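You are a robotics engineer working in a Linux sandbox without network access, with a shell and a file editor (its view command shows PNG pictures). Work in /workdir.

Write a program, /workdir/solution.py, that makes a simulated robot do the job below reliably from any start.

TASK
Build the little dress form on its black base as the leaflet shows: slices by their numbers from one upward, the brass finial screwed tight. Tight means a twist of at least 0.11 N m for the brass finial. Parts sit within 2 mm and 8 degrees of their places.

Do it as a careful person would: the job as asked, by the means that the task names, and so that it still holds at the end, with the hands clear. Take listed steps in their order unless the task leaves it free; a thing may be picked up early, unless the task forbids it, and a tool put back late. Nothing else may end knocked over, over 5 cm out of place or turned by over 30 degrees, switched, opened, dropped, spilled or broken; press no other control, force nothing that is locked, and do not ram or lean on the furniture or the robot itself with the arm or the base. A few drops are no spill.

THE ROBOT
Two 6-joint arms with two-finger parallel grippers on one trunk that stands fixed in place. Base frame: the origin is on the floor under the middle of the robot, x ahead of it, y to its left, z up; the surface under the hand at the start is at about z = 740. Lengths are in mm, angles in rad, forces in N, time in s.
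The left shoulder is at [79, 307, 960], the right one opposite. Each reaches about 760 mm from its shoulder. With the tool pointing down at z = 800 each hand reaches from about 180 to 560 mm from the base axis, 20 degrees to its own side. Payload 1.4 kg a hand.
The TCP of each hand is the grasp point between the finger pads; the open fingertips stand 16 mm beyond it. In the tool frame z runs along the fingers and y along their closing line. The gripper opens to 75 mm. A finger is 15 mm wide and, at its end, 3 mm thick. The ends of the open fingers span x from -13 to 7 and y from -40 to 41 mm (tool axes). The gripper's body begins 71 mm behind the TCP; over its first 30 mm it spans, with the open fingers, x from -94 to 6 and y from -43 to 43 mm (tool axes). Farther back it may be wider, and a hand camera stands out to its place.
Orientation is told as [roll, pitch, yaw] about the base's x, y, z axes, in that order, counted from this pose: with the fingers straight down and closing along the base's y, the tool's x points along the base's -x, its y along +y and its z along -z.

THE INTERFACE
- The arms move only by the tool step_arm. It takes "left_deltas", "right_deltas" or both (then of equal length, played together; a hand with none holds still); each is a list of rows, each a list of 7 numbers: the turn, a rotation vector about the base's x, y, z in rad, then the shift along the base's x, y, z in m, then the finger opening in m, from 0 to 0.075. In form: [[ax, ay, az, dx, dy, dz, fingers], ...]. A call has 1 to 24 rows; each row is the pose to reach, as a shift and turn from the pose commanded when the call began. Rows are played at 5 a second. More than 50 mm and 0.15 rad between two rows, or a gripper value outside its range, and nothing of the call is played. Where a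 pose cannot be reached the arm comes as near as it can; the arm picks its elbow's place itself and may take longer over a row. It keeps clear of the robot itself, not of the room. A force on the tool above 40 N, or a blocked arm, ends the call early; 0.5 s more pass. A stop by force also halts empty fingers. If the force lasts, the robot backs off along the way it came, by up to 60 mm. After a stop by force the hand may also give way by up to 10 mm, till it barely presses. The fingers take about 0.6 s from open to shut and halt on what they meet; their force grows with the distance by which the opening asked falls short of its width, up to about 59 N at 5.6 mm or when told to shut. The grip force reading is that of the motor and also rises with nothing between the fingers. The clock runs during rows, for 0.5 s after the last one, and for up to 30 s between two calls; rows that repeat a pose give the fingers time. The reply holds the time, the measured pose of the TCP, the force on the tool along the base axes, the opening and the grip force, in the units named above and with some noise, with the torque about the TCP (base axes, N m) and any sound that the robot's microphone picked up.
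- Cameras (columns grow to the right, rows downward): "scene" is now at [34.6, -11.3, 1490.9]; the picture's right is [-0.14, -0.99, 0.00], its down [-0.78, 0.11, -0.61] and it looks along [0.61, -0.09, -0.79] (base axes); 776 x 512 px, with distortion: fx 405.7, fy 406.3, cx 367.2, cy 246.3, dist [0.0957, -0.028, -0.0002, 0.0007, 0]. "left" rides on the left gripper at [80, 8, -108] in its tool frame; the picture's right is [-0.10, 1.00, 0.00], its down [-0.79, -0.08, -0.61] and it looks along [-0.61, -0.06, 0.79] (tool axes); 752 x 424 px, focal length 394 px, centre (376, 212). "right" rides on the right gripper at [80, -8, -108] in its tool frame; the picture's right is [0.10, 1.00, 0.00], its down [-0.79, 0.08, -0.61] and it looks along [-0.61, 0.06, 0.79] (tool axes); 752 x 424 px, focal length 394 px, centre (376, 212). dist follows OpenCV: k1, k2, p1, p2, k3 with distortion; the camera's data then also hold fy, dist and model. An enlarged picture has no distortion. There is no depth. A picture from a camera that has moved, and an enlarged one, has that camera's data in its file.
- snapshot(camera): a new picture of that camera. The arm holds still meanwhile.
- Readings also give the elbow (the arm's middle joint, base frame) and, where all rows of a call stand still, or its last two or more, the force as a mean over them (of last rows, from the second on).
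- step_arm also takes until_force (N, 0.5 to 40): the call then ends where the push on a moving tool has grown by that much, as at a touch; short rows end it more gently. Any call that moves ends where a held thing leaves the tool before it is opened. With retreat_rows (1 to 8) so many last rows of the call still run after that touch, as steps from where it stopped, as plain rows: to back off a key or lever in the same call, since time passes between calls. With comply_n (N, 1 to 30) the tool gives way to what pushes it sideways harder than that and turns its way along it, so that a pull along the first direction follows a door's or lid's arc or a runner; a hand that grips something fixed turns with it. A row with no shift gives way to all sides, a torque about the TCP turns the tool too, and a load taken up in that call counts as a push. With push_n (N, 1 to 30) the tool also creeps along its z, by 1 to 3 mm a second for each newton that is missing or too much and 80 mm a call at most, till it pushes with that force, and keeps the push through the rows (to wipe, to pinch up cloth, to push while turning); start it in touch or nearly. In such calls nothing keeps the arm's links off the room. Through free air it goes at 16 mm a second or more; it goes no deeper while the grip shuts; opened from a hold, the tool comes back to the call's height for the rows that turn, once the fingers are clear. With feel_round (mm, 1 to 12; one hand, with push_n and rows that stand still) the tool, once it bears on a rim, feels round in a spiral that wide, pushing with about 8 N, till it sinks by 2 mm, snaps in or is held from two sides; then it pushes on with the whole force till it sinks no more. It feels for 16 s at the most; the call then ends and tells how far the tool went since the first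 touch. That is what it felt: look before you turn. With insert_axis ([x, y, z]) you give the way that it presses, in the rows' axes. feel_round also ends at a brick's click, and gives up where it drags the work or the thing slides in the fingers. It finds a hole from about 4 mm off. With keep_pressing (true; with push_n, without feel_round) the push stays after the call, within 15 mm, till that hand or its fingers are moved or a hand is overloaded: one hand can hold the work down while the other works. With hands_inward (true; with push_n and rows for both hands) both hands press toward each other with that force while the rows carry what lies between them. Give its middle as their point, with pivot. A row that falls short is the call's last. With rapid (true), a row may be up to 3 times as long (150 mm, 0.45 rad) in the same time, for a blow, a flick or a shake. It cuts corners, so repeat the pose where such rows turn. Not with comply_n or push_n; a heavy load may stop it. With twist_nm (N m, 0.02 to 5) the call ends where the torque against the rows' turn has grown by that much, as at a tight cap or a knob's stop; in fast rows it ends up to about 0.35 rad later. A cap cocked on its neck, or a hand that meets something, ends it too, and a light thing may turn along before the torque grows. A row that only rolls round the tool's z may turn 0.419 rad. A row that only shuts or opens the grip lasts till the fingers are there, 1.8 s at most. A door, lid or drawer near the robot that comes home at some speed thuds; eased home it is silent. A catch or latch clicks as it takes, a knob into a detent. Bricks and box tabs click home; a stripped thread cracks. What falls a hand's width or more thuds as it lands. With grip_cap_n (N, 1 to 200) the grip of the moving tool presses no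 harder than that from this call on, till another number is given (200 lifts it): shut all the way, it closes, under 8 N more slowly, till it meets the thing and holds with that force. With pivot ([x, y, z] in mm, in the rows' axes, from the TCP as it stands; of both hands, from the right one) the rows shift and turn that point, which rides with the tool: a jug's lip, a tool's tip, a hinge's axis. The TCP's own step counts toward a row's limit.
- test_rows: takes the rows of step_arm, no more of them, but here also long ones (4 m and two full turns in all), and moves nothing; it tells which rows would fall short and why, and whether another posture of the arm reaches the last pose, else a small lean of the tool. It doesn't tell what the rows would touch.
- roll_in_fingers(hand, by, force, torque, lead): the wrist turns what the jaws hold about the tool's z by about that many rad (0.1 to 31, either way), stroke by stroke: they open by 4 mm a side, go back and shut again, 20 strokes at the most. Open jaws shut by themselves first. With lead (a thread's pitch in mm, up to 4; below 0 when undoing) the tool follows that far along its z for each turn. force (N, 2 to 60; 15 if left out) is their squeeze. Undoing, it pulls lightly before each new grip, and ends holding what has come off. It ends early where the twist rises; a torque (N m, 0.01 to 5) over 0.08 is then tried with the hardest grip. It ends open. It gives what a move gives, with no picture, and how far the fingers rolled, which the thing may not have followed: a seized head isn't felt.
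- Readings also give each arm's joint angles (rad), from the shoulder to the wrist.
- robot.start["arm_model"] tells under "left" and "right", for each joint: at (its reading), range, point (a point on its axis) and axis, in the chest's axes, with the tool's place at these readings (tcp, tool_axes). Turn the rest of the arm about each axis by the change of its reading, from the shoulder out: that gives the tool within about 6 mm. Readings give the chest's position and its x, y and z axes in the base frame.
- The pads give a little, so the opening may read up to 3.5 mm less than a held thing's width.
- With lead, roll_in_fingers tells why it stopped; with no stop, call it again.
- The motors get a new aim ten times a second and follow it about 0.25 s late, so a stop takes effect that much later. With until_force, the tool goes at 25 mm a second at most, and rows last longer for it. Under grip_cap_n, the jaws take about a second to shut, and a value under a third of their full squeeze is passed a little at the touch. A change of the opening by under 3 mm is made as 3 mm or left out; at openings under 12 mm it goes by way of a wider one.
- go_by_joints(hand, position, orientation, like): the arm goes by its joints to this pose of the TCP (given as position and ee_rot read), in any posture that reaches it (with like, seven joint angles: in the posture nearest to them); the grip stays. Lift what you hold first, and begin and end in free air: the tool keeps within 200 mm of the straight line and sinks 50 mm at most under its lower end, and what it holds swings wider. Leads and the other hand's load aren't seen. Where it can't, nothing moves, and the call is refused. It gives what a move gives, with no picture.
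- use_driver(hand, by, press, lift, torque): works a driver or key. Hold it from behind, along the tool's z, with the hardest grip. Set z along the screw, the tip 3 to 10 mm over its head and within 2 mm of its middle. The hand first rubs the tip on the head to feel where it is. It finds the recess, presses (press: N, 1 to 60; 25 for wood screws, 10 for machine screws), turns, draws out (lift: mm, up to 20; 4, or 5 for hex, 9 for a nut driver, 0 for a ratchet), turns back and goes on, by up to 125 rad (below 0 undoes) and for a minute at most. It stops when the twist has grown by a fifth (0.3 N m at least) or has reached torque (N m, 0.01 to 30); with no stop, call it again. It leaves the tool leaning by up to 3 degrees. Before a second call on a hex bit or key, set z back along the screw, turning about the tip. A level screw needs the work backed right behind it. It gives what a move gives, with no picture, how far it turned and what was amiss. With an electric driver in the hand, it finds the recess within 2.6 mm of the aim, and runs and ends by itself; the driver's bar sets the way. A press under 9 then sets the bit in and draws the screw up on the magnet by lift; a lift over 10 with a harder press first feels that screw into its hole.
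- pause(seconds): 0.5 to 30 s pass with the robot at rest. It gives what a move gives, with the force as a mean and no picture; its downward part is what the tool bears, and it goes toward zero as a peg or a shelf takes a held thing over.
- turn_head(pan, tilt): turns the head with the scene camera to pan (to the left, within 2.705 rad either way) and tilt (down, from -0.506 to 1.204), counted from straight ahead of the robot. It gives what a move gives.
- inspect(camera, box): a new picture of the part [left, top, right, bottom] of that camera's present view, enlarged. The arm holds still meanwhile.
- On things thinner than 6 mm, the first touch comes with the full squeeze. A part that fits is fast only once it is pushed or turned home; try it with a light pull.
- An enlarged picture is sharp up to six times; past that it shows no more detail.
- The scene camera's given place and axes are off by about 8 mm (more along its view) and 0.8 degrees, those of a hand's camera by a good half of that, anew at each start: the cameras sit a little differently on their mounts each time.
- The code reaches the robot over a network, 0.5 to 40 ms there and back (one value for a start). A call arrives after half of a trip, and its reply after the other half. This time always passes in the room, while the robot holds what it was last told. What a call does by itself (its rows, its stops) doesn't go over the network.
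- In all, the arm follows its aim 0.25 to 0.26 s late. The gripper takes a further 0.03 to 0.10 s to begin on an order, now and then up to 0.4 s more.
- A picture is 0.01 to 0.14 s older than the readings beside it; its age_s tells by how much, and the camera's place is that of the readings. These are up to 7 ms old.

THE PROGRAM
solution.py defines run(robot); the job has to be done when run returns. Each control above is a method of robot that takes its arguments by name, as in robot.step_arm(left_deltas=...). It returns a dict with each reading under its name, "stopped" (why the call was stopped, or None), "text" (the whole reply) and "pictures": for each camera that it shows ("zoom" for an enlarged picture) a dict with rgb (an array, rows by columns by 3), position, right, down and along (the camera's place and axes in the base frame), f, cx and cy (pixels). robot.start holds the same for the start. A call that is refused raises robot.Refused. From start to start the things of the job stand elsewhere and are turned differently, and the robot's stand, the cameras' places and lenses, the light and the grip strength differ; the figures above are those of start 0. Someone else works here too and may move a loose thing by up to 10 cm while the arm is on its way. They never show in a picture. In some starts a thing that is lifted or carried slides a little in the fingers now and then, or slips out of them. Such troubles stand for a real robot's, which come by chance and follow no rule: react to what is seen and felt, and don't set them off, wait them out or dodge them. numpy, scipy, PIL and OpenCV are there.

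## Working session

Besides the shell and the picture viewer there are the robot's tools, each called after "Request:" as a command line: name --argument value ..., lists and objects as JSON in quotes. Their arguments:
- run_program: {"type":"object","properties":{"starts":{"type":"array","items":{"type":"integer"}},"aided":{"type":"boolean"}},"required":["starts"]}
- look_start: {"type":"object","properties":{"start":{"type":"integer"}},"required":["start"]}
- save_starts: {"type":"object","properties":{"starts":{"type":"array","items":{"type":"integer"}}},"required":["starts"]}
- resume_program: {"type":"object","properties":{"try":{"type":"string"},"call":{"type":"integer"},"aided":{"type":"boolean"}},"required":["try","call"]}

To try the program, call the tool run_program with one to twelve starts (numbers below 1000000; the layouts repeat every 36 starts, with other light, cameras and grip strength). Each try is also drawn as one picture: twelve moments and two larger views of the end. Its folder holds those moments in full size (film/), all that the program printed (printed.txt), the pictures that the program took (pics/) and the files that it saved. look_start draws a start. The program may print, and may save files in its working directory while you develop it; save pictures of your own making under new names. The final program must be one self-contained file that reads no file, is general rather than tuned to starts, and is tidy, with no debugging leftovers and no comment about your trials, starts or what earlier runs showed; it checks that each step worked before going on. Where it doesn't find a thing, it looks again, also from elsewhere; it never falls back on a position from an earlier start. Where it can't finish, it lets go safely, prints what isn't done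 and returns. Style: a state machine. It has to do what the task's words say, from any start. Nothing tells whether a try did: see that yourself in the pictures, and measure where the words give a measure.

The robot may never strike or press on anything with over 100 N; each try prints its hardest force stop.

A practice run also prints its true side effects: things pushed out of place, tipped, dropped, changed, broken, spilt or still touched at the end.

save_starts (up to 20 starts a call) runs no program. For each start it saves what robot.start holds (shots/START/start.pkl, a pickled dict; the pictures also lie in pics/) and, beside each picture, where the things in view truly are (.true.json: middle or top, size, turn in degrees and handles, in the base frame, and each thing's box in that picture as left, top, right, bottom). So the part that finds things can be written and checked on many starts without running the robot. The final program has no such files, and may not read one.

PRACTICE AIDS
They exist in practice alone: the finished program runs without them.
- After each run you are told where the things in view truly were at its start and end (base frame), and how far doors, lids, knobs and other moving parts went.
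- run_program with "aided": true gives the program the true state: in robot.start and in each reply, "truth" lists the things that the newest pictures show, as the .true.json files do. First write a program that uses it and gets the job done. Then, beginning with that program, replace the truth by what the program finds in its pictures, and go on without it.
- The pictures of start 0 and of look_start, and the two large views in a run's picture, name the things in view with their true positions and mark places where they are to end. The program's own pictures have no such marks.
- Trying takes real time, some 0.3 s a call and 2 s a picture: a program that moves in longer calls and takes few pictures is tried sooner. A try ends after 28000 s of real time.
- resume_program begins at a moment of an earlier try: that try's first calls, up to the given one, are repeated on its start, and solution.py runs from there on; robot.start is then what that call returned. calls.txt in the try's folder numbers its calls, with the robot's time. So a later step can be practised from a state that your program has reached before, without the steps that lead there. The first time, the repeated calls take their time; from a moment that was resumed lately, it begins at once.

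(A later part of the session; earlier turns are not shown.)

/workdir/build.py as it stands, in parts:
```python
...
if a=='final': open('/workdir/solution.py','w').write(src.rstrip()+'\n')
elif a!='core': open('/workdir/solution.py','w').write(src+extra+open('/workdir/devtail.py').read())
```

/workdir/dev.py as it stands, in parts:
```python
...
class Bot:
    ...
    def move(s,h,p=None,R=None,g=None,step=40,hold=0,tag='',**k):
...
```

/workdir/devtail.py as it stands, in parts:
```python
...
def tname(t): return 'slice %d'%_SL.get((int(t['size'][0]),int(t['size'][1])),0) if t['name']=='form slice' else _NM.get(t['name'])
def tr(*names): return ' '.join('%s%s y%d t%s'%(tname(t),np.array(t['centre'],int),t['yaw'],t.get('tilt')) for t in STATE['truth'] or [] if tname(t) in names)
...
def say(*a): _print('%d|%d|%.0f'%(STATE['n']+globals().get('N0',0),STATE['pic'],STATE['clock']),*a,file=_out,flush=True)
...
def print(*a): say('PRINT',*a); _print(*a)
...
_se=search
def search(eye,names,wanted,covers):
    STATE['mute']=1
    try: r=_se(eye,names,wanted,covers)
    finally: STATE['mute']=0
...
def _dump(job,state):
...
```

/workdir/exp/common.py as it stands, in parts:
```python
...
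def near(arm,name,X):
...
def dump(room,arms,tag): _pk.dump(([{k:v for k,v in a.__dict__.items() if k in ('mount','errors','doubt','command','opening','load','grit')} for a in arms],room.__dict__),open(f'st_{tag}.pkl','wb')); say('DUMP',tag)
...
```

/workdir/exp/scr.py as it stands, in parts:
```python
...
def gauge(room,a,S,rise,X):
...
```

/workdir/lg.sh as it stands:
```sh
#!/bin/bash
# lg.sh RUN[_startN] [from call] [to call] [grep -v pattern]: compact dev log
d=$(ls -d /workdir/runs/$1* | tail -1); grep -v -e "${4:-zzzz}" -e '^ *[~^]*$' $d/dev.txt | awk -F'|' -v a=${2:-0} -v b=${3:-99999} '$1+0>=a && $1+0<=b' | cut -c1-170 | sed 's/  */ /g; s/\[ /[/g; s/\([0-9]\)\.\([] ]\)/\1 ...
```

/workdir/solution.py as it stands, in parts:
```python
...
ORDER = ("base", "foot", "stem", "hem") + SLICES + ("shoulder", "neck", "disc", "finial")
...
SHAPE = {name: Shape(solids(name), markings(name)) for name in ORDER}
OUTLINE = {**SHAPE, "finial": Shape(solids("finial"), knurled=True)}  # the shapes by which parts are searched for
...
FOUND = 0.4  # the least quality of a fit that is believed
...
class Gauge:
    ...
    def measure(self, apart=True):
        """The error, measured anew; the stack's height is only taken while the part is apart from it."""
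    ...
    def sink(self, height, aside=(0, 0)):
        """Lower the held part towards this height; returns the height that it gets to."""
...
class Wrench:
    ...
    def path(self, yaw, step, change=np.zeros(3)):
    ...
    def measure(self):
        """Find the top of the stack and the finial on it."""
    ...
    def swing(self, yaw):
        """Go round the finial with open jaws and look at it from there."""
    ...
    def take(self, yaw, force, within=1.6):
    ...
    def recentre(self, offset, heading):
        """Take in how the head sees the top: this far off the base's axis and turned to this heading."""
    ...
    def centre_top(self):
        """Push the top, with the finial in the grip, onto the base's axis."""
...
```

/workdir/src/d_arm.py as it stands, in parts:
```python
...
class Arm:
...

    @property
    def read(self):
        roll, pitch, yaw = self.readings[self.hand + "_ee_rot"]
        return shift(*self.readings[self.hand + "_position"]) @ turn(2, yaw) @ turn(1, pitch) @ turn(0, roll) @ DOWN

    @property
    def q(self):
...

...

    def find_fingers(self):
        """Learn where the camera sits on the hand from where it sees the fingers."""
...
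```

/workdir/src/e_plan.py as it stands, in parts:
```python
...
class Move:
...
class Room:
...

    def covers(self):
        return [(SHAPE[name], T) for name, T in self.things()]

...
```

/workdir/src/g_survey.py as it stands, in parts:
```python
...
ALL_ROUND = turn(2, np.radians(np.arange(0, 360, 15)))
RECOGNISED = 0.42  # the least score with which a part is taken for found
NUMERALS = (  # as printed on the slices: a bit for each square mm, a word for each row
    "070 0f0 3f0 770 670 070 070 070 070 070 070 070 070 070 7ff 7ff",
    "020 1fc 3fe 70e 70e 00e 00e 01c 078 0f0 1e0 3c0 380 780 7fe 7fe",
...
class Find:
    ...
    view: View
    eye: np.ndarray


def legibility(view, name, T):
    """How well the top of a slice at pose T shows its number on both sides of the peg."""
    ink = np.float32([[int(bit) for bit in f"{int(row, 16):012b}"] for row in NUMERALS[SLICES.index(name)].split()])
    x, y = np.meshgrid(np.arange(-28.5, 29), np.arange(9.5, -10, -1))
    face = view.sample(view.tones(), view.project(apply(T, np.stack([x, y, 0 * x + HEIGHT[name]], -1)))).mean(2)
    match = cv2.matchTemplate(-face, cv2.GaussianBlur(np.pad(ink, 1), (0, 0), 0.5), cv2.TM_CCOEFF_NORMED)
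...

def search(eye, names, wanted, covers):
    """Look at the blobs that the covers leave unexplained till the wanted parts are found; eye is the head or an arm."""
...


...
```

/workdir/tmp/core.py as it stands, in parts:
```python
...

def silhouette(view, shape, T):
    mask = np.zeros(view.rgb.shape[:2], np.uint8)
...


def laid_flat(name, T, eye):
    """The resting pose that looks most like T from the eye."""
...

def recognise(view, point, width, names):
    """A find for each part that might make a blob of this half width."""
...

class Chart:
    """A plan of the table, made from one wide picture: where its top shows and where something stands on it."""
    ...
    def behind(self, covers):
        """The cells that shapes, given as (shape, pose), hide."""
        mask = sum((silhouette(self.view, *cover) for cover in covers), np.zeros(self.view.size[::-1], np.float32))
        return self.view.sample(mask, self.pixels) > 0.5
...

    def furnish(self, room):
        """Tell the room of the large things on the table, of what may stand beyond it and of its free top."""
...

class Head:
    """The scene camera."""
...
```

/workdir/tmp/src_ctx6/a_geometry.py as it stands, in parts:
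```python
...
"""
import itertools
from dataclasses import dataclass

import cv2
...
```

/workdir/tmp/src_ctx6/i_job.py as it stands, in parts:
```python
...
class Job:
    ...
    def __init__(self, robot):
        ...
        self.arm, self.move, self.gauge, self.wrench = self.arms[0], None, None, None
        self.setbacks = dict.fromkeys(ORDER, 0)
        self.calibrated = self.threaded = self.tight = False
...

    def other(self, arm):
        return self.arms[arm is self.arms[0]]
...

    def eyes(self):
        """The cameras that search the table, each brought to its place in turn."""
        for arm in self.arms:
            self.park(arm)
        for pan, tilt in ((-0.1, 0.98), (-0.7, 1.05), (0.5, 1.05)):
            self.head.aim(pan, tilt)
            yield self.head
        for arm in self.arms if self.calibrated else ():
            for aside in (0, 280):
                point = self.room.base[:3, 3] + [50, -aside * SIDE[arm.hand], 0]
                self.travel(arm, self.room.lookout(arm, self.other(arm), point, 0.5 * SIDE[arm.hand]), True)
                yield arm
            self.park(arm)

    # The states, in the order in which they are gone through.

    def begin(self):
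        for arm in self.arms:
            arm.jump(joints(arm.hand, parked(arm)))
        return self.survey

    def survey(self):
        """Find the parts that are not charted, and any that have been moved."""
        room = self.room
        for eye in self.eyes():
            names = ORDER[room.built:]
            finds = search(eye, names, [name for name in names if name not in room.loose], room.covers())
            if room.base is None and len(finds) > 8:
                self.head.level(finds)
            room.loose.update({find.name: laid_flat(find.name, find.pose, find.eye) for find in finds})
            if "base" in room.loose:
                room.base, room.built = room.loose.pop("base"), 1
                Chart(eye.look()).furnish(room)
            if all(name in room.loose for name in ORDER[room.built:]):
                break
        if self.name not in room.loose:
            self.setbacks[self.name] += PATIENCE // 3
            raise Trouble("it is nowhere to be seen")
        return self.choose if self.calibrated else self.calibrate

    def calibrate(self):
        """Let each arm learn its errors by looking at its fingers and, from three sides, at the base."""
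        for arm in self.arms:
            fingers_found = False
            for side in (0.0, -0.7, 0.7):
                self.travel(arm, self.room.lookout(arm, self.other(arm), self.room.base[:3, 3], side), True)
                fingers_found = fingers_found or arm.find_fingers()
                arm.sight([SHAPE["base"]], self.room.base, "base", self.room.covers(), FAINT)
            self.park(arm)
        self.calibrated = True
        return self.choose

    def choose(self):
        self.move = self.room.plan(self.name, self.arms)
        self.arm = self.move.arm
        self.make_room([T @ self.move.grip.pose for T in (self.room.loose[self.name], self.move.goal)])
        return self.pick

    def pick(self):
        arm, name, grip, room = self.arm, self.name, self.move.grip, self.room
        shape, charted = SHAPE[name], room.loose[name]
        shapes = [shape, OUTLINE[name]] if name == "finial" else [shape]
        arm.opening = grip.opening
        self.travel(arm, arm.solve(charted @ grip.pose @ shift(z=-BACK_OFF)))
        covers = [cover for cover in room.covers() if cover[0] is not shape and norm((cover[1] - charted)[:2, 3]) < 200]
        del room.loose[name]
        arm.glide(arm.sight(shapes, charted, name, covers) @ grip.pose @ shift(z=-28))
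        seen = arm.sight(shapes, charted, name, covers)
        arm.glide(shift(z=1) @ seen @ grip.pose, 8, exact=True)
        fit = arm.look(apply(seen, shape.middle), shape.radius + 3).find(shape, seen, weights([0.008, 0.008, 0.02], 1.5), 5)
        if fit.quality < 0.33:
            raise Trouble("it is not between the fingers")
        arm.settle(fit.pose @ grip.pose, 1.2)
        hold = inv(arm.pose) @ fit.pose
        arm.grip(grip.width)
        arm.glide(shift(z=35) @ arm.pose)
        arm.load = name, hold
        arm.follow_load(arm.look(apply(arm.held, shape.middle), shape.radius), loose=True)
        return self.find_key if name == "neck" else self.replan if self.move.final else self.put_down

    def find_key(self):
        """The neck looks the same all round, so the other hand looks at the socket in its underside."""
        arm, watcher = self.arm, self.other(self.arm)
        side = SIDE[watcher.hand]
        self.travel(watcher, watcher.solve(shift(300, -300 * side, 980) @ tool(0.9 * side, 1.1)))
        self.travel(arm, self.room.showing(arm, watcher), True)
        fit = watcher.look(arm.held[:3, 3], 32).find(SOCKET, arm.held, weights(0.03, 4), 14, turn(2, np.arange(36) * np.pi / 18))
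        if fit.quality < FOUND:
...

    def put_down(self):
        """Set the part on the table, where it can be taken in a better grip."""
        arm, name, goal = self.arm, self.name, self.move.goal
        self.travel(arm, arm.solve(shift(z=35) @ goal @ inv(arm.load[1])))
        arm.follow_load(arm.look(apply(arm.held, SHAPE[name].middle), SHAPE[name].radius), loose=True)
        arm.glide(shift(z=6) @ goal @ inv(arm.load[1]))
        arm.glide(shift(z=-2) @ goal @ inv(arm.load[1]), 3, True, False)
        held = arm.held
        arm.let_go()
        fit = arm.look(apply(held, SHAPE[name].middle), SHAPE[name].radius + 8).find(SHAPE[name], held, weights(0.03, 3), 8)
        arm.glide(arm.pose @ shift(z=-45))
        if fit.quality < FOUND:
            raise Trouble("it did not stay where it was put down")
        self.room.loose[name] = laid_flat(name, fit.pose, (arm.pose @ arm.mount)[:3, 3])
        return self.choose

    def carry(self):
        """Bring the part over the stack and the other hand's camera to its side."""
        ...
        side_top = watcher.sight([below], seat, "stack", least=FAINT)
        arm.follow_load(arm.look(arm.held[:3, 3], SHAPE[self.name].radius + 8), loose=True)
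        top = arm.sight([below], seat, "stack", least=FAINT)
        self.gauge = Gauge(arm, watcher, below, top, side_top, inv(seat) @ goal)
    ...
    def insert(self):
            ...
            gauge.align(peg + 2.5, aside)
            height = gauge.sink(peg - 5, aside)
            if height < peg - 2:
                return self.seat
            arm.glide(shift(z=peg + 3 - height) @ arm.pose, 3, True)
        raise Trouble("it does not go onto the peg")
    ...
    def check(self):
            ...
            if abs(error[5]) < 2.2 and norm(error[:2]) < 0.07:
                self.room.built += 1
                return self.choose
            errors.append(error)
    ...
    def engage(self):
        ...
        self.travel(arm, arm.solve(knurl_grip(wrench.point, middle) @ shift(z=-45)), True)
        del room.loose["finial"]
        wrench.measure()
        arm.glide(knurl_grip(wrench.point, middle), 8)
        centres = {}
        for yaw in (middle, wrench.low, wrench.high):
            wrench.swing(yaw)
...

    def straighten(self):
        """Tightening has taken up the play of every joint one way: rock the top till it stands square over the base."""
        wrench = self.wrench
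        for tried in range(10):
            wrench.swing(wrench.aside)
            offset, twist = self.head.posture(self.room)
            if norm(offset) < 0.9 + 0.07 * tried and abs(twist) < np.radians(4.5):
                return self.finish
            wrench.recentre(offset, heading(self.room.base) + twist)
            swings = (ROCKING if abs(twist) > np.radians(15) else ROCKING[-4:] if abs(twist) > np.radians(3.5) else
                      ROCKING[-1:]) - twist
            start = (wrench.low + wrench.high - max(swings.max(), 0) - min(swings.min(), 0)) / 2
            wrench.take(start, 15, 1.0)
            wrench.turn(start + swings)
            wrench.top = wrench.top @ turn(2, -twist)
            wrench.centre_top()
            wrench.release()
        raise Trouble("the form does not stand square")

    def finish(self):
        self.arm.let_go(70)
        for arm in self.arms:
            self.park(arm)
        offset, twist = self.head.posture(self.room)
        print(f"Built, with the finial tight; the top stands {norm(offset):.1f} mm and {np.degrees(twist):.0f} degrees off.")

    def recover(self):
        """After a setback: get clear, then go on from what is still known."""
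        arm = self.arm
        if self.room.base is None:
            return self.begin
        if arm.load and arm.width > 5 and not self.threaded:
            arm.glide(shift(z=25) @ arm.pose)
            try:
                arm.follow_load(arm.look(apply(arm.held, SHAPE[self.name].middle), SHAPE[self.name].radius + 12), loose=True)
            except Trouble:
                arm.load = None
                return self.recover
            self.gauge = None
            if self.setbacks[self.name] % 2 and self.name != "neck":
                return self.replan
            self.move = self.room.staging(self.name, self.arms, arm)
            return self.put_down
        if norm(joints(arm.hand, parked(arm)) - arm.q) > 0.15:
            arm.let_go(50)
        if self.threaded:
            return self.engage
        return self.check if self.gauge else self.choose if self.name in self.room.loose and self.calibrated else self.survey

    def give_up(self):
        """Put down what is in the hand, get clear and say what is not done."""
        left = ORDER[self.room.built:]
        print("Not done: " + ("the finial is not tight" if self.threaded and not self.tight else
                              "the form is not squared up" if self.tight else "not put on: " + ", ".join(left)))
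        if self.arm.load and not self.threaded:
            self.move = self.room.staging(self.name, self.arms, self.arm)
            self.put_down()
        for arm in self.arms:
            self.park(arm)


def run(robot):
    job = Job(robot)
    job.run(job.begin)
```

```bash
cd /workdir; cat > tmp/ed.py <<'E'
def sub(f,a,b):
    s=open(f).read(); assert s.count(a)==1,(f,a[:60],s.count(a)); open(f,'w').write(s.replace(a,b))
def between(f,a,b,new):
    s=open(f).read(); assert s.count(a)==1,(f,a,s.count(a)); i=s.index(a); j=s.index(b,i+1); open(f,'w').write(s[:i]+new+s[j:])
E
python3 - <<'E'
import sys; sys.path.insert(0,'tmp')
from ed import *
f='src/i_job.py'
between(f,'''        self.setbacks = dict.fromkeys''','''    @property
    def name''','''        self.near = None  # where the next part was last known to be
        self.setbacks = dict.fromkeys(ORDER, 0)
        self.calibrated = self.threaded = self.tight = False

    def run(self, state):
        while state:
            try:
                state = state()
            except (Trouble, self.robot.Refused) as trouble:
                print(f"{self.name}: {trouble}")
                self.setbacks[self.name] += 1
                if state in (self.pick, self.carry, self.insert, self.seat):
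                    self.room.failed.append((self.name, self.arm.hand, self.move.grip))
                patient = self.setbacks[self.name] <= PATIENCE
                state = None if state == self.give_up else self.recover if patient else self.give_up

''')
between(f,'''    def eyes(self):''','''    # The states, in''','''    def eyes(self):
        """The cameras that search the table, each brought to its place in turn; the hands come first now and then."""
        def head():
            for pan, tilt in ((-0.1, 0.98), (-0.7, 1.05), (0.5, 1.05)):
                self.head.aim(pan, tilt)
                yield self.head

        def hands():
            base = self.room.base[:3, 3]
            middle = base + [50, 0, 0] if self.near is None else np.r_[self.near[:2], TABLE]
            arms = sorted(self.arms, key=lambda arm: norm(shoulder(arm.hand) - middle))
            for aside, arm in itertools.product((0, 280), arms):
                point = base + [50, -aside * SIDE[arm.hand], 0] if aside else middle
                self.travel(arm, self.room.lookout(arm, self.other(arm), point, 0.5 * SIDE[arm.hand]), True)
                yield arm
                self.park(arm)

        for arm in self.arms:
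            self.park(arm)
        if not self.calibrated:
            return head()
        return itertools.chain(*(hands(), head()) if self.setbacks[self.name] % 3 == 2 else (head(), hands()))

''')
between(f,'''    def survey(self):''','''    def calibrate(self):''','''    def survey(self):
        """Find the parts that are not charted, and any that have been moved; a doubtful find is sought further."""
        room = self.room
        scores = dict.fromkeys(room.loose, SURE)
        for looks, eye in enumerate(self.eyes()):
            names = ORDER[room.built:]
            wanted = [name for name in names if scores.get(name, 0) < SURE]
            lost = (self.name, self.near) if self.near is not None else None
            finds = search(eye, names, wanted, room.covers(wanted), lost)
            if room.base is None and len(finds) > 8:
                self.head.level(finds)
            for find in finds:
                if find.score > scores.get(find.name, 0):
                    scores[find.name], room.loose[find.name] = find.score, find.place
            if "base" in room.loose:
                room.base, room.built = room.loose.pop("base"), 1
                Chart(eye.look()).furnish(room)
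            needed = [self.name] if self.calibrated else ORDER[room.built:]
            if min(scores.get(name, 0) for name in needed) > SURE - 0.04 * (looks + 2 * (not self.calibrated)):
                break
        if self.name in room.loose:
            return self.choose if self.calibrated else self.calibrate
        if self.wrench:
            self.threaded = True
            return self.engage
        self.setbacks[self.name] += PATIENCE // 3
        self.near = None if self.setbacks[self.name] > PATIENCE // 2 else self.near
        raise Trouble("it is nowhere to be seen")

''')
between(f,'''    def choose(self):''','''    def find_key(self):''','''    def choose(self):
        if self.name not in self.room.loose:
            return self.survey
        self.move = self.room.plan(self.name, self.arms)
        self.arm, self.near = self.move.arm, self.room.loose[self.name][:3, 3]
        self.make_room([T @ self.move.grip.pose for T in (self.room.loose[self.name], self.move.goal)])
        return self.pick

    def pick(self):
        arm, name, grip, room = self.arm, self.name, self.move.grip, self.room
        shape, charted = SHAPE[name], room.loose[name]
        shapes, fallen = [shape, OUTLINE[name]] if name == "finial" else [shape], not rests(name, charted)
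        arm.opening = grip.opening
        self.travel(arm, arm.solve(charted @ grip.pose @ shift(z=-BACK_OFF)))
        del room.loose[name]
        covers = [cover for cover in room.covers() if norm((cover[1] - charted)[:2, 3]) < 200]
        seen = arm.sight(shapes, charted, name, covers, fallen=fallen)
        arm.glide(seen @ grip.pose @ shift(z=-28))
        seen = arm.sight(shapes, seen if fallen else charted, name, covers, fallen=fallen)
        arm.glide(shift(z=1) @ seen @ grip.pose, 8, exact=True)
        view = arm.look(apply(seen, shape.middle), shape.radius + 3)
        fit = view.find(shape, seen, weights(0.04, 2.5) if fallen else weights([0.008, 0.008, 0.02], 1.5), 5)
        if fit.quality < 0.33:
            raise Trouble("it is not between the fingers")
        arm.settle(fit.pose @ grip.pose, 1.2)
        hold = inv(arm.pose) @ fit.pose
        arm.grip(grip.width)
        arm.load = name, hold
        arm.glide(shift(z=35) @ arm.pose)
        arm.find_load()
        if name == "neck" and not fallen:
            return self.find_key
        return self.replan if self.move.final else self.put_down

''')
between(f,'''    def put_down(self):''','''    def carry(self):''','''    def put_down(self):
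        """Set the part on the table, where it can be taken in a better grip."""
        arm, name, goal, shape = self.arm, self.name, self.move.goal, SHAPE[self.name]
        self.travel(arm, arm.solve(shift(z=35) @ goal @ inv(arm.load[1])))
        with suppress(Trouble):
            arm.find_load()
        arm.glide(shift(z=6) @ goal @ inv(arm.load[1]))
        arm.glide(shift(z=-2) @ goal @ inv(arm.load[1]), 3, True, False)
        held, self.near = arm.held, goal[:3, 3]
        arm.let_go()
        fit = arm.look(apply(held, shape.middle), shape.radius + 8).find(shape, held, weights(0.03, 3), 8)
        arm.withdraw(arm.pose @ shift(z=-45))
        if fit.quality > FOUND and rests(name, goal):
            self.room.loose[name] = laid_flat(name, fit.pose, (arm.pose @ arm.mount)[:3, 3])
        return self.choose

''')
sub(f,'''        arm.follow_load(arm.look(arm.held[:3, 3], SHAPE[self.name].radius + 8), loose=True)
''','''        arm.find_load()
''')
sub(f,'''            height = gauge.sink(peg - 5, aside)
''','''            height = gauge.sink(peg - 5, aside)
            if peg - 2 <= height < peg - 0.7:
                height = gauge.sink(peg - 6, aside)
''')
sub(f,'''                self.room.built += 1
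''','''                self.room.built, self.near = self.room.built + 1, None
''')
sub(f,'''        del room.loose["finial"]
        wrench.measure()
''','''        del room.loose["finial"]
        self.threaded = self.tight
        wrench.measure()
        self.threaded = True
''')
between(f,'''    def straighten(self):''','''    def finish(self):''','''    def straighten(self):
        """Tightening has taken up the play of every joint one way: rock the top till it stands square over the base.

        A joint only slides sideways while it turns, so an offset is taken out by rocking anew about a corrected axis.
        """
        wrench, aim = self.wrench, np.zeros(3)
        for tried in range(10):
            wrench.swing(wrench.aside)
            offset, twist = self.head.posture(self.room)
            if norm(offset) < 0.9 + 0.07 * tried and abs(twist) < np.radians(4.5):
                return self.finish
            wholly = abs(twist) > np.radians(15) or norm(offset) > 1.8
            if wholly and tried:
                aim = np.clip(aim - 0.7 * offset, -5, 5)
            wrench.recentre(offset - aim * wholly, heading(self.room.base) + twist)
            swings = (ROCKING if wholly else ROCKING[-4:]) - twist
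            start = (wrench.low + wrench.high - max(swings.max(), 0) - min(swings.min(), 0)) / 2
            wrench.take(start, 15, 1.0)
            wrench.turn(start + swings)
            wrench.top = wrench.top @ turn(2, -twist)
            if not wholly:
                wrench.centre_top()
            wrench.release()
        raise Trouble("the form does not stand square")

''')
between(f,'''    def recover(self):''','''def run(robot):''','''    def recover(self):
        """After a setback: get clear, then go on from what is still known."""
        arm = self.arm
        if self.room.base is None:
            return self.begin
        if arm.load:
            self.near = arm.held[:3, 3]
        if self.holding:
            self.gauge, found = None, False
            arm.withdraw(shift(z=25) @ arm.pose)
            with suppress(Trouble):
                arm.find_load()
                found = True
            if found and self.move.final and self.setbacks[self.name] % 2 and self.name != "neck":
                return self.replan
            self.move = self.room.plan(self.name, self.arms, arm, stage=True)
            return self.put_down
        if norm(joints(arm.hand, parked(arm)) - arm.q) > 0.15:
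            arm.let_go(50)
        if self.threaded:
            return self.engage
        return self.check if self.gauge else self.choose if self.calibrated else self.survey

    def give_up(self):
        """Say what is not done, put down what is in the hand and get clear."""
        if self.threaded:
            print("Not done: " + ("the form is not squared up" if self.tight else "the finial is not screwed tight"))
        else:
            print("Not done, for they are not put on: " + ", ".join(ORDER[self.room.built:]))
        if self.holding:
            self.arm.withdraw(shift(z=25) @ self.arm.pose)
            self.move = self.room.plan(self.name, self.arms, self.arm, stage=True)
            self.put_down()
        elif norm(joints(self.arm.hand, parked(self.arm)) - self.arm.q) > 0.15:
            self.arm.let_go(50)
        for arm in self.arms:
            self.park(arm)


''')
sub(f,'''    def other(self, arm):''','''    @property
    def holding(self):
        """Whether the working hand has a part that would fall if it were let go."""
        return bool(self.arm.load) and self.arm.width > 5 and not self.threaded

    def other(self, arm):''')
f='src/a_geometry.py'
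sub(f,'import itertools\n','import itertools\nfrom contextlib import suppress\n')
f='src/d_arm.py'
sub(f,'''    def find_fingers(self):''','''    def find_load(self):
        self.follow_load(self.look(apply(self.held, SHAPE[self.load[0]].middle), SHAPE[self.load[0]].radius + 8), True)

    def find_fingers(self):''')
f='src/e_plan.py'
sub(f,'''    def covers(self):
        return [(SHAPE[name], T) for name, T in self.things()]''','''    def covers(self, without=()):
        return [(SHAPE[name], T) for name, T in self.things(without)]''')
f='src/g_survey.py'
sub(f,'''    eye: np.ndarray

''','''    eye: np.ndarray
    fallen: bool = False

    @property
    def place(self):
        return self.pose if self.fallen else laid_flat(self.name, self.pose, self.eye)

''')
sub(f,'''RECOGNISED = 0.42  # the least score with which a part is taken for found
''','''RECOGNISED = 0.42  # the least score with which a part is taken for found
SURE = 0.62  # the score that leaves no doubt
''')
sub(f,'''def search(eye, names, wanted, covers):''','''def search(eye, names, wanted, covers, lost=None):''')
sub('devtail.py','''def search(eye,names,wanted,covers):''','''def search(eye,*a):''')
sub('devtail.py','''_se(eye,names,wanted,covers)''','''_se(eye,*a)''')
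E
cat > exp/drop.py <<'E'

# experiment: leave parts in odd poses
DROPS=globals().get('DROPS') or [('stem',None,(0,0),75,15),('neck',None,(0,0),85,12),('slice 2','slice 8',(0,34),0,50),('slice 9','slice 5',(52,6),10,60),('slice 1','base',(10,62),0,40),('foot','slice 3',(-10,34),0,40),('slice 4',None,(0,0),130,30),('disc','slice 6',(0,24),0,30)]
def drop(job,name,onto,off,tilt,height):
    room=job.room; built=room.built
    takes=room.takes(name,job.arms,grips(name)); spots,extra=room.places(name,np.eye(4),room.loose[name][:3,3]); best=(np.inf,)
    if onto: T=(room.base if onto=='base' else room.loose[onto]); P=[np.r_[apply(T,[*off,0])[:2],27+height]]
    else: P=[np.r_[spots[k,:2,3],height] for k in np.argsort(extra)[:24*12:24]]
    for arm,opts,costs in takes:
        for i in np.argsort(costs)[:14]:
            g=opts[i]
            if not np.isfinite(costs[i]): break
            for p in P:
                G=np.array([shift(*p)@turn(2,y)@grounded(name,Rotation_(g.pose[:3,1]*np.radians(tilt)*sg)) for y in np.radians(np.arange(0,360,30)) for sg in (1,-1)])
                Q=arm.solve(G@g.pose); ok=slack(Q)>0.15
                if ok.any():
                    c=np.where(room.clearance(arm,Q[ok],room.posts([name]),g.opening)>12,costs[i]-np.minimum(slack(Q[ok]),.4),np.inf)
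                    if c.min()<best[0]: best=(c.min(),arm,g,G[ok][c.argmin()])
    if len(best)==1: say('no drop',name); return
    _,arm,g,goal=best; job.arm=arm; job.move=Move(0,arm,g,goal,False); room.built=built
    Job.name=property(lambda s:name); job.make_room([room.loose[name]@g.pose,goal@g.pose]); job.pick()
    job.travel(arm,arm.solve(shift(z=25)@goal@inv(arm.load[1]))); arm.glide(goal@inv(arm.load[1]),exact=True); arm.jaws(70); arm.load=None
    arm.withdraw(shift(z=60)@arm.pose); room.fixtures=np.r_[room.fixtures,[[*goal[:2,3],50,TABLE+55]]]; job.nears[name]=goal[:3,3]
def Rotation_(v): return pose(Rotation.from_rotvec(v).as_matrix(),np.zeros(3))
def run(robot):
    job=Job(robot); job.nears={}; job.begin(); job.survey(); job.calibrate(); n=len(job.room.fixtures); nm=Job.name
    for d in DROPS:
        try: drop(job,*d)
        except Trouble as e: say('trouble',d[0],e); job.arm.let_go(50)
    Job.name=nm
    for a in job.arms: job.park(a)
    job.room.fixtures=job.room.fixtures[:n]; job.head.aim(-0.1,0.98); V=[job.head.look()]; truth={}
    for k,p in job.nears.items(): V.append(job.head.look(np.r_[p[:2],TABLE],85)); truth.update({tname(t):t for t in STATE['truth']}); say(k,p,tr(k))
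    _pk.dump(([(v.rgb,v.f,v.centre,v.camera) for v in V],truth,job.nears,job.room.__dict__),open('fallen.pkl','wb')); _dump(job,'choose')
E
python3 build.py exp/drop.py && python3 -c "import ast;ast.parse(open('solution.py').read())"
```

```text
(no output)
```

Request:
run_program --starts '[0,5,8]' --aided true

```text
start 0: the program ran to its end; ended at 236 s after 132 calls; force stops 0; side effects: none; picture: runs/034_start0/film.png
truly, at the start (base frame, mm): bun foot middle [355.0, 180.0, 754.0], turned 77.0 degrees; turned stem middle [620.0, -130.0, 762.0], turned 95.0 degrees; hem plate middle [651.0, -12.0, 751.0], turned -91.0 degrees; form slice middle [466.0, -406.0, 753.0], turned -106.0 degrees; form slice middle [369.0, -82.0, 753.0], turned -100.0 degrees; form slice middle [365.0, -382.0, 753.0], turned -70.0 degrees; form slice middle [595.0, 202.0, 753.0], turned 13.0 degrees; form slice middle [478.0, -263.0, 753.0], turned -94.0 degrees; form slice middle [569.0, 67.0, 753.0], turned -72.0 degrees; form slice middle [707.0, -431.0, 753.0], turned -52.0 degrees; form slice middle [465.0, 22.0, 753.0], turned -75.0 degrees; form slice middle [366.0, -201.0, 753.0], turned -61.0 degrees; shoulder piece middle [432.0, 330.0, 753.0], turned 111.0 degrees; form neck middle [544.0, -349.0, 757.0], turned 169.0 degrees; neck disc middle [564.0, -6.0, 744.0], turned -88.0 degrees; brass finial middle [414.0, -568.0, 750.0], turned 67.0 degrees
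truly, at the end (base frame, mm): bun foot middle [398.0, -354.0, 765.0], turned -5.0 degrees; turned stem middle [606.0, -305.0, 761.0], turned -32.0 degrees; hem plate middle [651.0, -12.0, 751.0], turned -91.0 degrees; form slice middle [560.0, -159.0, 762.0], turned -99.0 degrees; form slice middle [514.0, 33.0, 766.0], turned -137.0 degrees; form slice middle [362.0, -384.0, 753.0], turned -70.0 degrees; form slice middle [595.0, 202.0, 753.0], turned 13.0 degrees; form slice middle [478.0, -258.0, 753.0], turned -93.0 degrees; form slice middle [571.0, 67.0, 753.0], turned -71.0 degrees; form slice middle [707.0, -431.0, 753.0], turned -52.0 degrees; form slice middle [463.0, 21.0, 753.0], turned -74.0 degrees; form slice middle [519.0, -340.0, 755.0], turned -121.0 degrees; shoulder piece middle [432.0, 330.0, 753.0], turned 111.0 degrees; form neck middle [547.0, -350.0, 757.0], turned 167.0 degrees; neck disc middle [564.0, -6.0, 744.0], turned -88.0 degrees; brass finial middle [414.0, -568.0, 750.0], turned 67.0 degrees

start 5: the program ran to its end; ended at 258 s after 137 calls; force stops 0; side effects: none; picture: runs/034_start5/film.png
truly, at the start (base frame, mm): bun foot middle [440.0, 258.0, 754.0], turned -49.0 degrees; turned stem middle [658.0, -15.0, 762.0], turned 42.0 degrees; hem plate middle [575.0, -262.0, 751.0], turned 84.0 degrees; form slice middle [507.0, -429.0, 753.0], turned -20.0 degrees; form slice middle [369.0, -58.0, 753.0], turned 73.0 degrees; form slice middle [346.0, -432.0, 753.0], turned -93.0 degrees; form slice middle [647.0, 125.0, 753.0], turned 94.0 degrees; form slice middle [466.0, -220.0, 753.0], turned -89.0 degrees; form slice middle [551.0, 182.0, 753.0], turned -51.0 degrees; form slice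 middle [617.0, -360.0, 753.0], turned -6.0 degrees; form slice middle [490.0, 40.0, 753.0], turned -92.0 degrees; form slice middle [371.0, -308.0, 753.0], turned -133.0 degrees; shoulder piece middle [613.0, 363.0, 753.0], turned 90.0 degrees; form neck middle [615.0, -479.0, 757.0], turned -123.0 degrees; neck disc middle [366.0, 83.0, 744.0], turned -93.0 degrees; brass finial middle [421.0, -506.0, 750.0], turned -125.0 degrees
truly, at the end (base frame, mm):

start 8: the program ran to its end; ended at 274 s after 148 calls; force stops 0; side effects: none; picture: runs/034_start8/film.png
truly, at the start (base frame, mm): bun foot middle [316.0, 150.0, 754.0], turned 52.0 degrees; turned stem middle [558.0, -167.0, 762.0], turned -42.0 degrees; hem plate middle [615.0, -1.0, 751.0], turned -72.0 degrees; form slice middle [427.0, -397.0, 753.0], turned -98.0 degrees; form slice middle [321.0, -35.0, 753.0], turned 102.0 degrees; form slice middle [330.0, -375.0, 753.0], turned -59.0 degrees; form slice middle [497.0, 61.0, 753.0], turned 90.0 degrees; form slice middle [371.0, -226.0, 753.0], turned 20.0 degrees; form slice middle [505.0, 190.0, 753.0], turned 90.0 degrees; form slice middle [569.0, -279.0, 753.0], turned 84.0 degrees; form slice middle [412.0, 103.0, 753.0], turned -105.0 degrees; form slice middle [262.0, -176.0, 753.0], turned 67.0 degrees; shoulder piece middle [431.0, 322.0, 753.0], turned 38.0 degrees; form neck middle [498.0, -286.0, 757.0], turned 78.0 degrees; neck disc middle [586.0, 105.0, 744.0], turned -35.0 degrees; brass finial middle [525.0, -509.0, 750.0], turned -59.0 degrees
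truly, at the end (base frame, mm): bun foot middle [432.0, -259.0, 754.0], turned 65.0 degrees; turned stem middle [578.0, -123.0, 759.0], turned 4.0 degrees; hem plate middle [615.0, -1.0, 751.0], turned -72.0 degrees; form slice middle [519.0, -106.0, 761.0], turned -121.0 degrees; form slice middle [448.0, 93.0, 777.0], turned 9.0 degrees; form slice middle [330.0, -375.0, 753.0], turned -59.0 degrees; form slice middle [497.0, 61.0, 753.0], turned 90.0 degrees; form slice middle [368.0, -227.0, 753.0], turned 20.0 degrees; form slice middle [505.0, 190.0, 753.0], turned 90.0 degrees; form slice middle [569.0, -279.0, 753.0], turned 84.0 degrees; form slice middle [412.0, 103.0, 753.0], turned -105.0 degrees; form slice middle [423.0, -189.0, 754.0], turned 165.0 degrees; shoulder piece middle [431.0, 322.0, 753.0], turned 38.0 degrees; form neck middle [498.0, -286.0, 757.0], turned 78.0 degrees; neck disc middle [417.0, 186.0, 744.0], turned -35.0 degrees; brass finial middle [525.0, -509.0, 750.0], turned -59.0 degrees
```

```bash
cd /workdir; for s in 0 5 8; do ./lg.sh 034_start$s 0 9999 | grep -v -e sight -e inhand -e grip -e '-- ' -e find_f -e '== ' -e search| cut -c1-130; done; python3 - <<'E'
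import pickle,cv2,numpy as np
rows=[]
for s in (0,5,8):
    V,T,N,R=pickle.load(open(f'runs/034_start{s}/fallen.pkl','rb'))
    ims=[cv2.resize(v[0],(300,198)) for v in V[1:]]; ims+=[0*ims[0]]*(6-len(ims)); rows.append(np.hstack(ims[:6]))
cv2.imwrite('tmp/m1.png',np.vstack(rows)[...,::-1])
E
```

```text
58|33|123 no drop neck
123|49|231 no drop slice 4
123|49|231 no drop disc
128|52|236 stem [637.4 -260.1 771.8] stem[606 -305 761] y-32 t145
129|53|236 slice 2 [513.9 34.7 817] slice 2[514 33 766] y-137 t19
130|54|236 slice 9 [498.6 -314.2 831.8] slice 9[519 -340 755] y-121 t151
131|55|236 slice 1 [572.4 -146.9 807] slice 1[560 -159 762] y-99 t20
132|56|236 foot [410.7 -363.1 807] foot[398 -354 765] y-5 t27
132|56|236 real 233 cpu 67
42|27|110 no drop stem
42|27|110 no drop neck
110|43|221 no drop slice 4
133|50|258 slice 2 [530.7 33 817] slice 2[527 32 766] y82 t32
134|51|258 slice 9 [474.1 -277.4 831.8] slice 9[470 -266 763] y-6 t24
135|52|258 slice 1 [559.4 -105.9 807] slice 1[563 -102 763] y8 t14
136|53|258 foot [379.7 -428.2 807] foot[406 -430 754] y-166 t0
137|54|258 disc [572.9 193.5 797] disc[570 196 799] y-62 t0
137|54|258 real 260 cpu 78
56|30|117 no drop neck
118|46|229 no drop slice 4
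143|53|274 stem [583.5 -146.4 771.8] stem[578 -123 759] y4 t87
144|54|274 slice 2 [440.3 82.8 817] slice 2[448 93 777] y9 t7
145|55|274 slice 9 [407.3 -212.5 833.9] slice 9[423 -189 754] y165 t0
146|56|274 slice 1 [498.3 -107.3 807] slice 1[519 -106 761] y-121 t17
147|57|274 foot [344.3 -358.5 807] foot[432 -259 754] y65 t0
148|58|274 disc [472.4 181.5 797] disc[417 186 744] y-35 t0
148|58|274 real 265 cpu 69
```

View /workdir/tmp/m1.png

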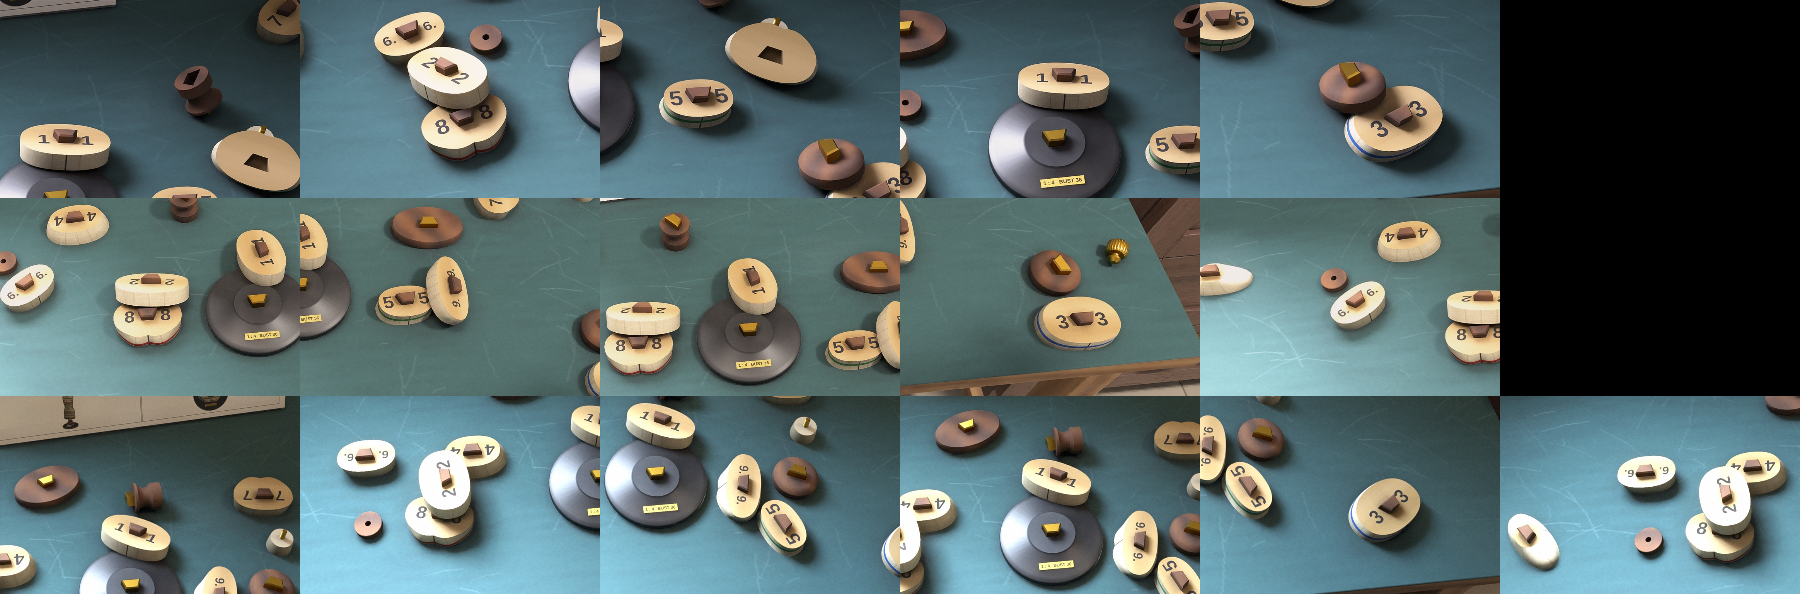

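```bash
cd /workdir; python3 - <<'E'
import sys; sys.path.insert(0,'tmp')
from ed import *
f='src/g_survey.py'
between(f,'def recognise(view','class Chart:','''def appraise(view, name, fit, known=()):
    """A fit's score: how well it meets the edges, fills the blob that the known things leave and shows its number."""
    green, shape = view.tint(1, 0), OUTLINE[name]
    thing = view.brass() > 0.5 if shape.knurled else green < np.percentile(green, 80) - 0.13
    inside = silhouette(view, [(shape, fit.pose)])
    around = cv2.distanceTransform(np.uint8(~inside), cv2.DIST_L2, 3) < 5 * view.scale(fit.pose)
    overlap = (thing & inside).sum() / max(1, (thing & around & ~silhouette(view, known) | inside).sum())
    numbered = name in SLICES and unit(view.eye - fit.pose[:3, 3]) @ fit.pose[:3, 2] > 0.25
    return (0.4 + 0.7 * legibility(view, name, fit.pose) if numbered else 1.0) * np.sqrt(fit.quality) * overlap ** 2


def reversed_(name, T):
    """The pose with a part's front and back changed over."""
    return shift(*apply(T, SHAPE[name].middle * [2, 2, 0]) - T[:3, 3]) @ T @ turn(2, np.pi)


def recognise(view, point, width, names):
    """A find for each part that might, at rest on the table, make a blob of this half width."""
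    for name in names:
        shape, rest = OUTLINE[name], resting(name)
        if not width - 22 < np.ptp(shape.points[:, 1]) / 2 < 2 * width + 6:
            continue
        prior = laid_flat(name, shift(*point - apply(rest, shape.middle)) @ rest, view.eye)
        turns = inv(rest) @ ALL_ROUND[:1 if name in ("neck", "disc") else None] @ rest
        fits = [view.find(shape, prior, weights([0.015, 0.015, 0.15], [8, 8, 6]), 8 + shape.radius / 3, turns)]
        if name in KEYED:
            fits.append(view.find(shape, reversed_(name, fits[0].pose), weights([0.015, 0.015, 0.05], 5), 4))
        for fit in fits:
            yield Find(name, appraise(view, name, fit), fit.pose, view, view.eye)


def recognise_fallen(view, point, name, known):
    """The best find of a part that lies near a point in any posture, on the table or on the known things."""
    shape, trust = OUTLINE[name], weights(0.25, 10)
    rolls = ALL_ROUND[:1 if name in TURNED else 12]
    starts = []
    for T in (DIRECTIONS[:, None] @ rolls).reshape(-1, 4, 4):
        T = grounded(name, T)
        middle = apply(T, shape.middle)
        T = shift(*view.eye + (point - view.eye) * (middle[2] - view.eye[2]) / (point[2] - view.eye[2]) - middle) @ T
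        starts.append(view.slide(shape, T, 8 + 0.6 * shape.radius, max(0.8, shape.radius / 25)))

    def best(poses, reaches):
        fits = [view.fit(shape, T, T, trust, reaches + (1.2, 0.8, 0.5, 0.35, 0.35)) for T in poses]
        return max((Find(name, appraise(view, name, fit, known), fit.pose, view, view.eye, True) for fit in fits),
                   key=lambda find: find.score)

    starts = [T for _, T in sorted(starts, key=lambda start: -start[0])[:20]]
    find = best(starts + [reversed_(name, T) for T in starts if name not in TURNED], (3, 3, 2, 2))
    return best(find.pose @ (ALL_ROUND if name in TURNED and name in KEYED else WOBBLES), (2,))


''')
between(f,'def silhouette(','def laid_flat','''def silhouette(view, things):
    """The pixels that things, given as (shape, pose), cover."""
    mask = np.zeros(view.rgb.shape[:2], np.uint8)
    for shape, T in things:
        for piece in shape.pieces:
            cv2.fillConvexPoly(mask, cv2.convexHull(view.project(apply(T, piece)).round().astype(np.int32)), 1)
    return mask > 0


''')
between(f,'''        mask = sum((silhouette''','''    def furnish''','''        return self.view.sample(np.float32(silhouette(self.view, covers)), self.pixels) > 0.5

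    def blobs(self, known):
        """The middle cells and half widths of what stands on the table beside the known cells; lone things first."""
        things = ndimage.binary_opening(self.top & ~self.bare & ~ndimage.binary_dilation(known), iterations=2)
        depth = ndimage.gaussian_filter(ndimage.distance_transform_edt(things) * CELL, 1.0)
        labels = ndimage.label(things)[0]
        large = np.bincount(labels.ravel()) * CELL ** 2 > LARGE
        peaks = (depth == ndimage.maximum_filter(depth, 9)) & (depth > 4) & (depth < 75) & IN_REACH
        return sorted(((cell, depth[cell]) for cell in zip(*np.nonzero(peaks))),
                      key=lambda blob: (large[labels[blob[0]]], -blob[1]))

''')
between(f,'def search(eye','class Head:','''def search(eye, names, wanted, covers, lost=None):
    """Look at the blobs that the covers leave unexplained till the wanted parts are found; eye is the head or an arm.

    A lost part, given as its name and its last place, is sought near there, in any posture.
    """
    chart, views, found = Chart(eye.look()), [], {}
    known = chart.behind(covers + chart.view.covers)
    blobs = chart.blobs(known)[:45]
    if lost:
        blobs = sorted((blob for blob in blobs if norm((GRID[blob[0]] - lost[1])[:2]) < 330),
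                       key=lambda blob: norm((GRID[blob[0]] - lost[1])[:2]))[:8]
    for cell, width in blobs:
        if all(name in found and found[name].score > SURE for name in wanted):
            break
        if known[cell]:
            continue
        point, border = GRID[cell], 1.5 * SHAPE[lost[0]].radius + 8 if lost else 1.5 * width + 18
        view = next((view for view in views if view.inside(view.project(point), border * view.scale(shift(*point)))), None)
        if view is None:
            view = eye.look(point, max(70, border + 3))
            views.append(view)
        finds = list(recognise(view, point, width, names))
        if lost and max([find.score for find in finds], default=0) < 0.78:
            find = recognise_fallen(view, point, lost[0], covers)
            off = gap(find.pose, laid_flat(find.name, find.pose, find.eye))
            find.fallen = abs(lean(find.pose) - lean(resting(find.name))) > 0.07 or abs(off[5]) > 14
            find.score *= 0.93
            finds.append(find)
        best = max(finds, key=lambda find: find.score, default=None)
        if best and best.score > (found[best.name].score if best.name in found else RECOGNISED):
            found[best.name] = best
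            known |= chart.behind([(SHAPE[best.name], best.pose)])
    return list(found.values())


''')
sub(f,'''RECOGNISED = 0.42''','''DIRECTIONS = turn(2, 2.39996 * np.arange(150)) @ turn(1, np.arccos(np.linspace(1, -1, 150)))  # evenly over the sphere
RECOGNISED = 0.42''')
E
python3 build.py core
cat > tmp/t5.py <<'E'
import sys,time,pickle; sys.path.insert(0,'/workdir/tmp')
from core import *
np.set_printoptions(precision=1,suppress=True)
def mk(v): return View(dict(rgb=v[0],f=v[1],cx=v[2][0]+.5,cy=v[2][1]+.5),v[3])
class H:
    def __init__(s,V): s.V=V; s.n=0
    def look(s,point=None,radius=0):
        s.n+=1
        if point is None: return s.V[0]
        return max(s.V[1:],key=lambda v:np.minimum(v.project(point),v.size-v.project(point)).min())
ims=[]
for run in sys.argv[1:]:
    V,T,N,R=pickle.load(open(f'/workdir/runs/{run}/fallen.pkl','rb')); V=[mk(v) for v in V]; room=Room(); room.__dict__.update(R)
    for name,near in N.items():
        t=time.time(); h=H(V); F=[f for f in search(h,ORDER[1:],[name],room.covers(),(name,near)) if f.name==name]
        if not F: print(run,name,'none',T[name]['centre'],T[name]['tilt']); continue
        f=F[0]; P=f.place; c=apply(P,SHAPE[name].middle)
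        print(run[-2:],name,'%.2f'%f.score,f.fallen,c-T[name]['centre'],'tilt %.0f/%.0f'%(np.degrees(lean(P)),T[name]['tilt']),'yaw %.0f/%.0f'%(np.degrees(heading(P)),T[name]['yaw']),'t%.0f n%d'%(time.time()-t,h.n))
        im=f.view.rgb.copy(); px=f.view.outline(SHAPE[name],P)[1]
        for p in px: cv2.circle(im,tuple(p.round().astype(int).tolist()),1,(255,0,0),-1)
        m=f.view.project(c); w=int(SHAPE[name].radius*1.3*f.view.scale(P)); ims.append(cv2.resize(cv2.getRectSubPix(im,(2*w,2*w),tuple(m)),(200,200)))
ims+=[0*ims[0]]*(-len(ims)%8); cv2.imwrite('/workdir/tmp/m1.png',np.vstack([np.hstack(ims[i:i+8]) for i in range(0,len(ims),8)])[...,::-1])
E
python3 tmp/t5.py 034_start0 034_start5 034_start8
```

```text
t0 stem 0.69 True [16.5  3.   1.1] tilt 145/145 yaw 51/-32 t4 n2
t0 slice 2 0.72 True [ 4.9 -0.6  0.3] tilt 160/19 yaw 43/-137 t7 n2
t0 slice 9 0.70 True [18.1  0.8 -0.1] tilt 152/151 yaw -120/-121 t7 n2
t0 slice 1 0.86 True [15.6  1.7  0.9] tilt 20/20 yaw -98/-99 t7 n2
t0 foot 0.69 True [ 11.5  -4.3 -13.4] tilt 154/27 yaw 62/-5 t3 n2
t5 slice 2 0.80 True [ 1.7 -3.9  2. ] tilt 32/32 yaw 82/82 t6 n2
t5 slice 9 0.75 True [ 1.6 -4.4  0.5] tilt 24/24 yaw -6/-6 t7 n2
t5 slice 1 0.74 True [ 0.1 -5.8 -8.1] tilt 167/14 yaw 11/8 t8 n2
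t5 foot 0.75 False [ 1.5 -5.6  0. ] tilt 0/0 yaw -166/-166 t4 n2
t5 disc 0.71 False [ 30.   15.7 -54.9] tilt 0/0 yaw 0/-62 t3 n2
t8 stem 0.49 True [-8.5 -8.2 -1. ] tilt 88/87 yaw 5/4 t23 n7
t8 slice 2 0.80 True [-8.6 -8.8  1.5] tilt 8/7 yaw 9/9 t5 n2
t8 slice 9 0.72 False [-7.9 -8.5 -0.5] tilt 0/0 yaw 165/165 t7 n2
t8 slice 1 0.76 True [-8.5 -8.3 -0.2] tilt 17/17 yaw -120/-121 t7 n2
t8 foot 0.65 False [-7.9 -8.6  0. ] tilt 0/0 yaw 65/65 t3 n2
t8 disc 0.72 False [-7.7 -8.6  0.1] tilt 0/0 yaw -0/-35 t3 n2
```

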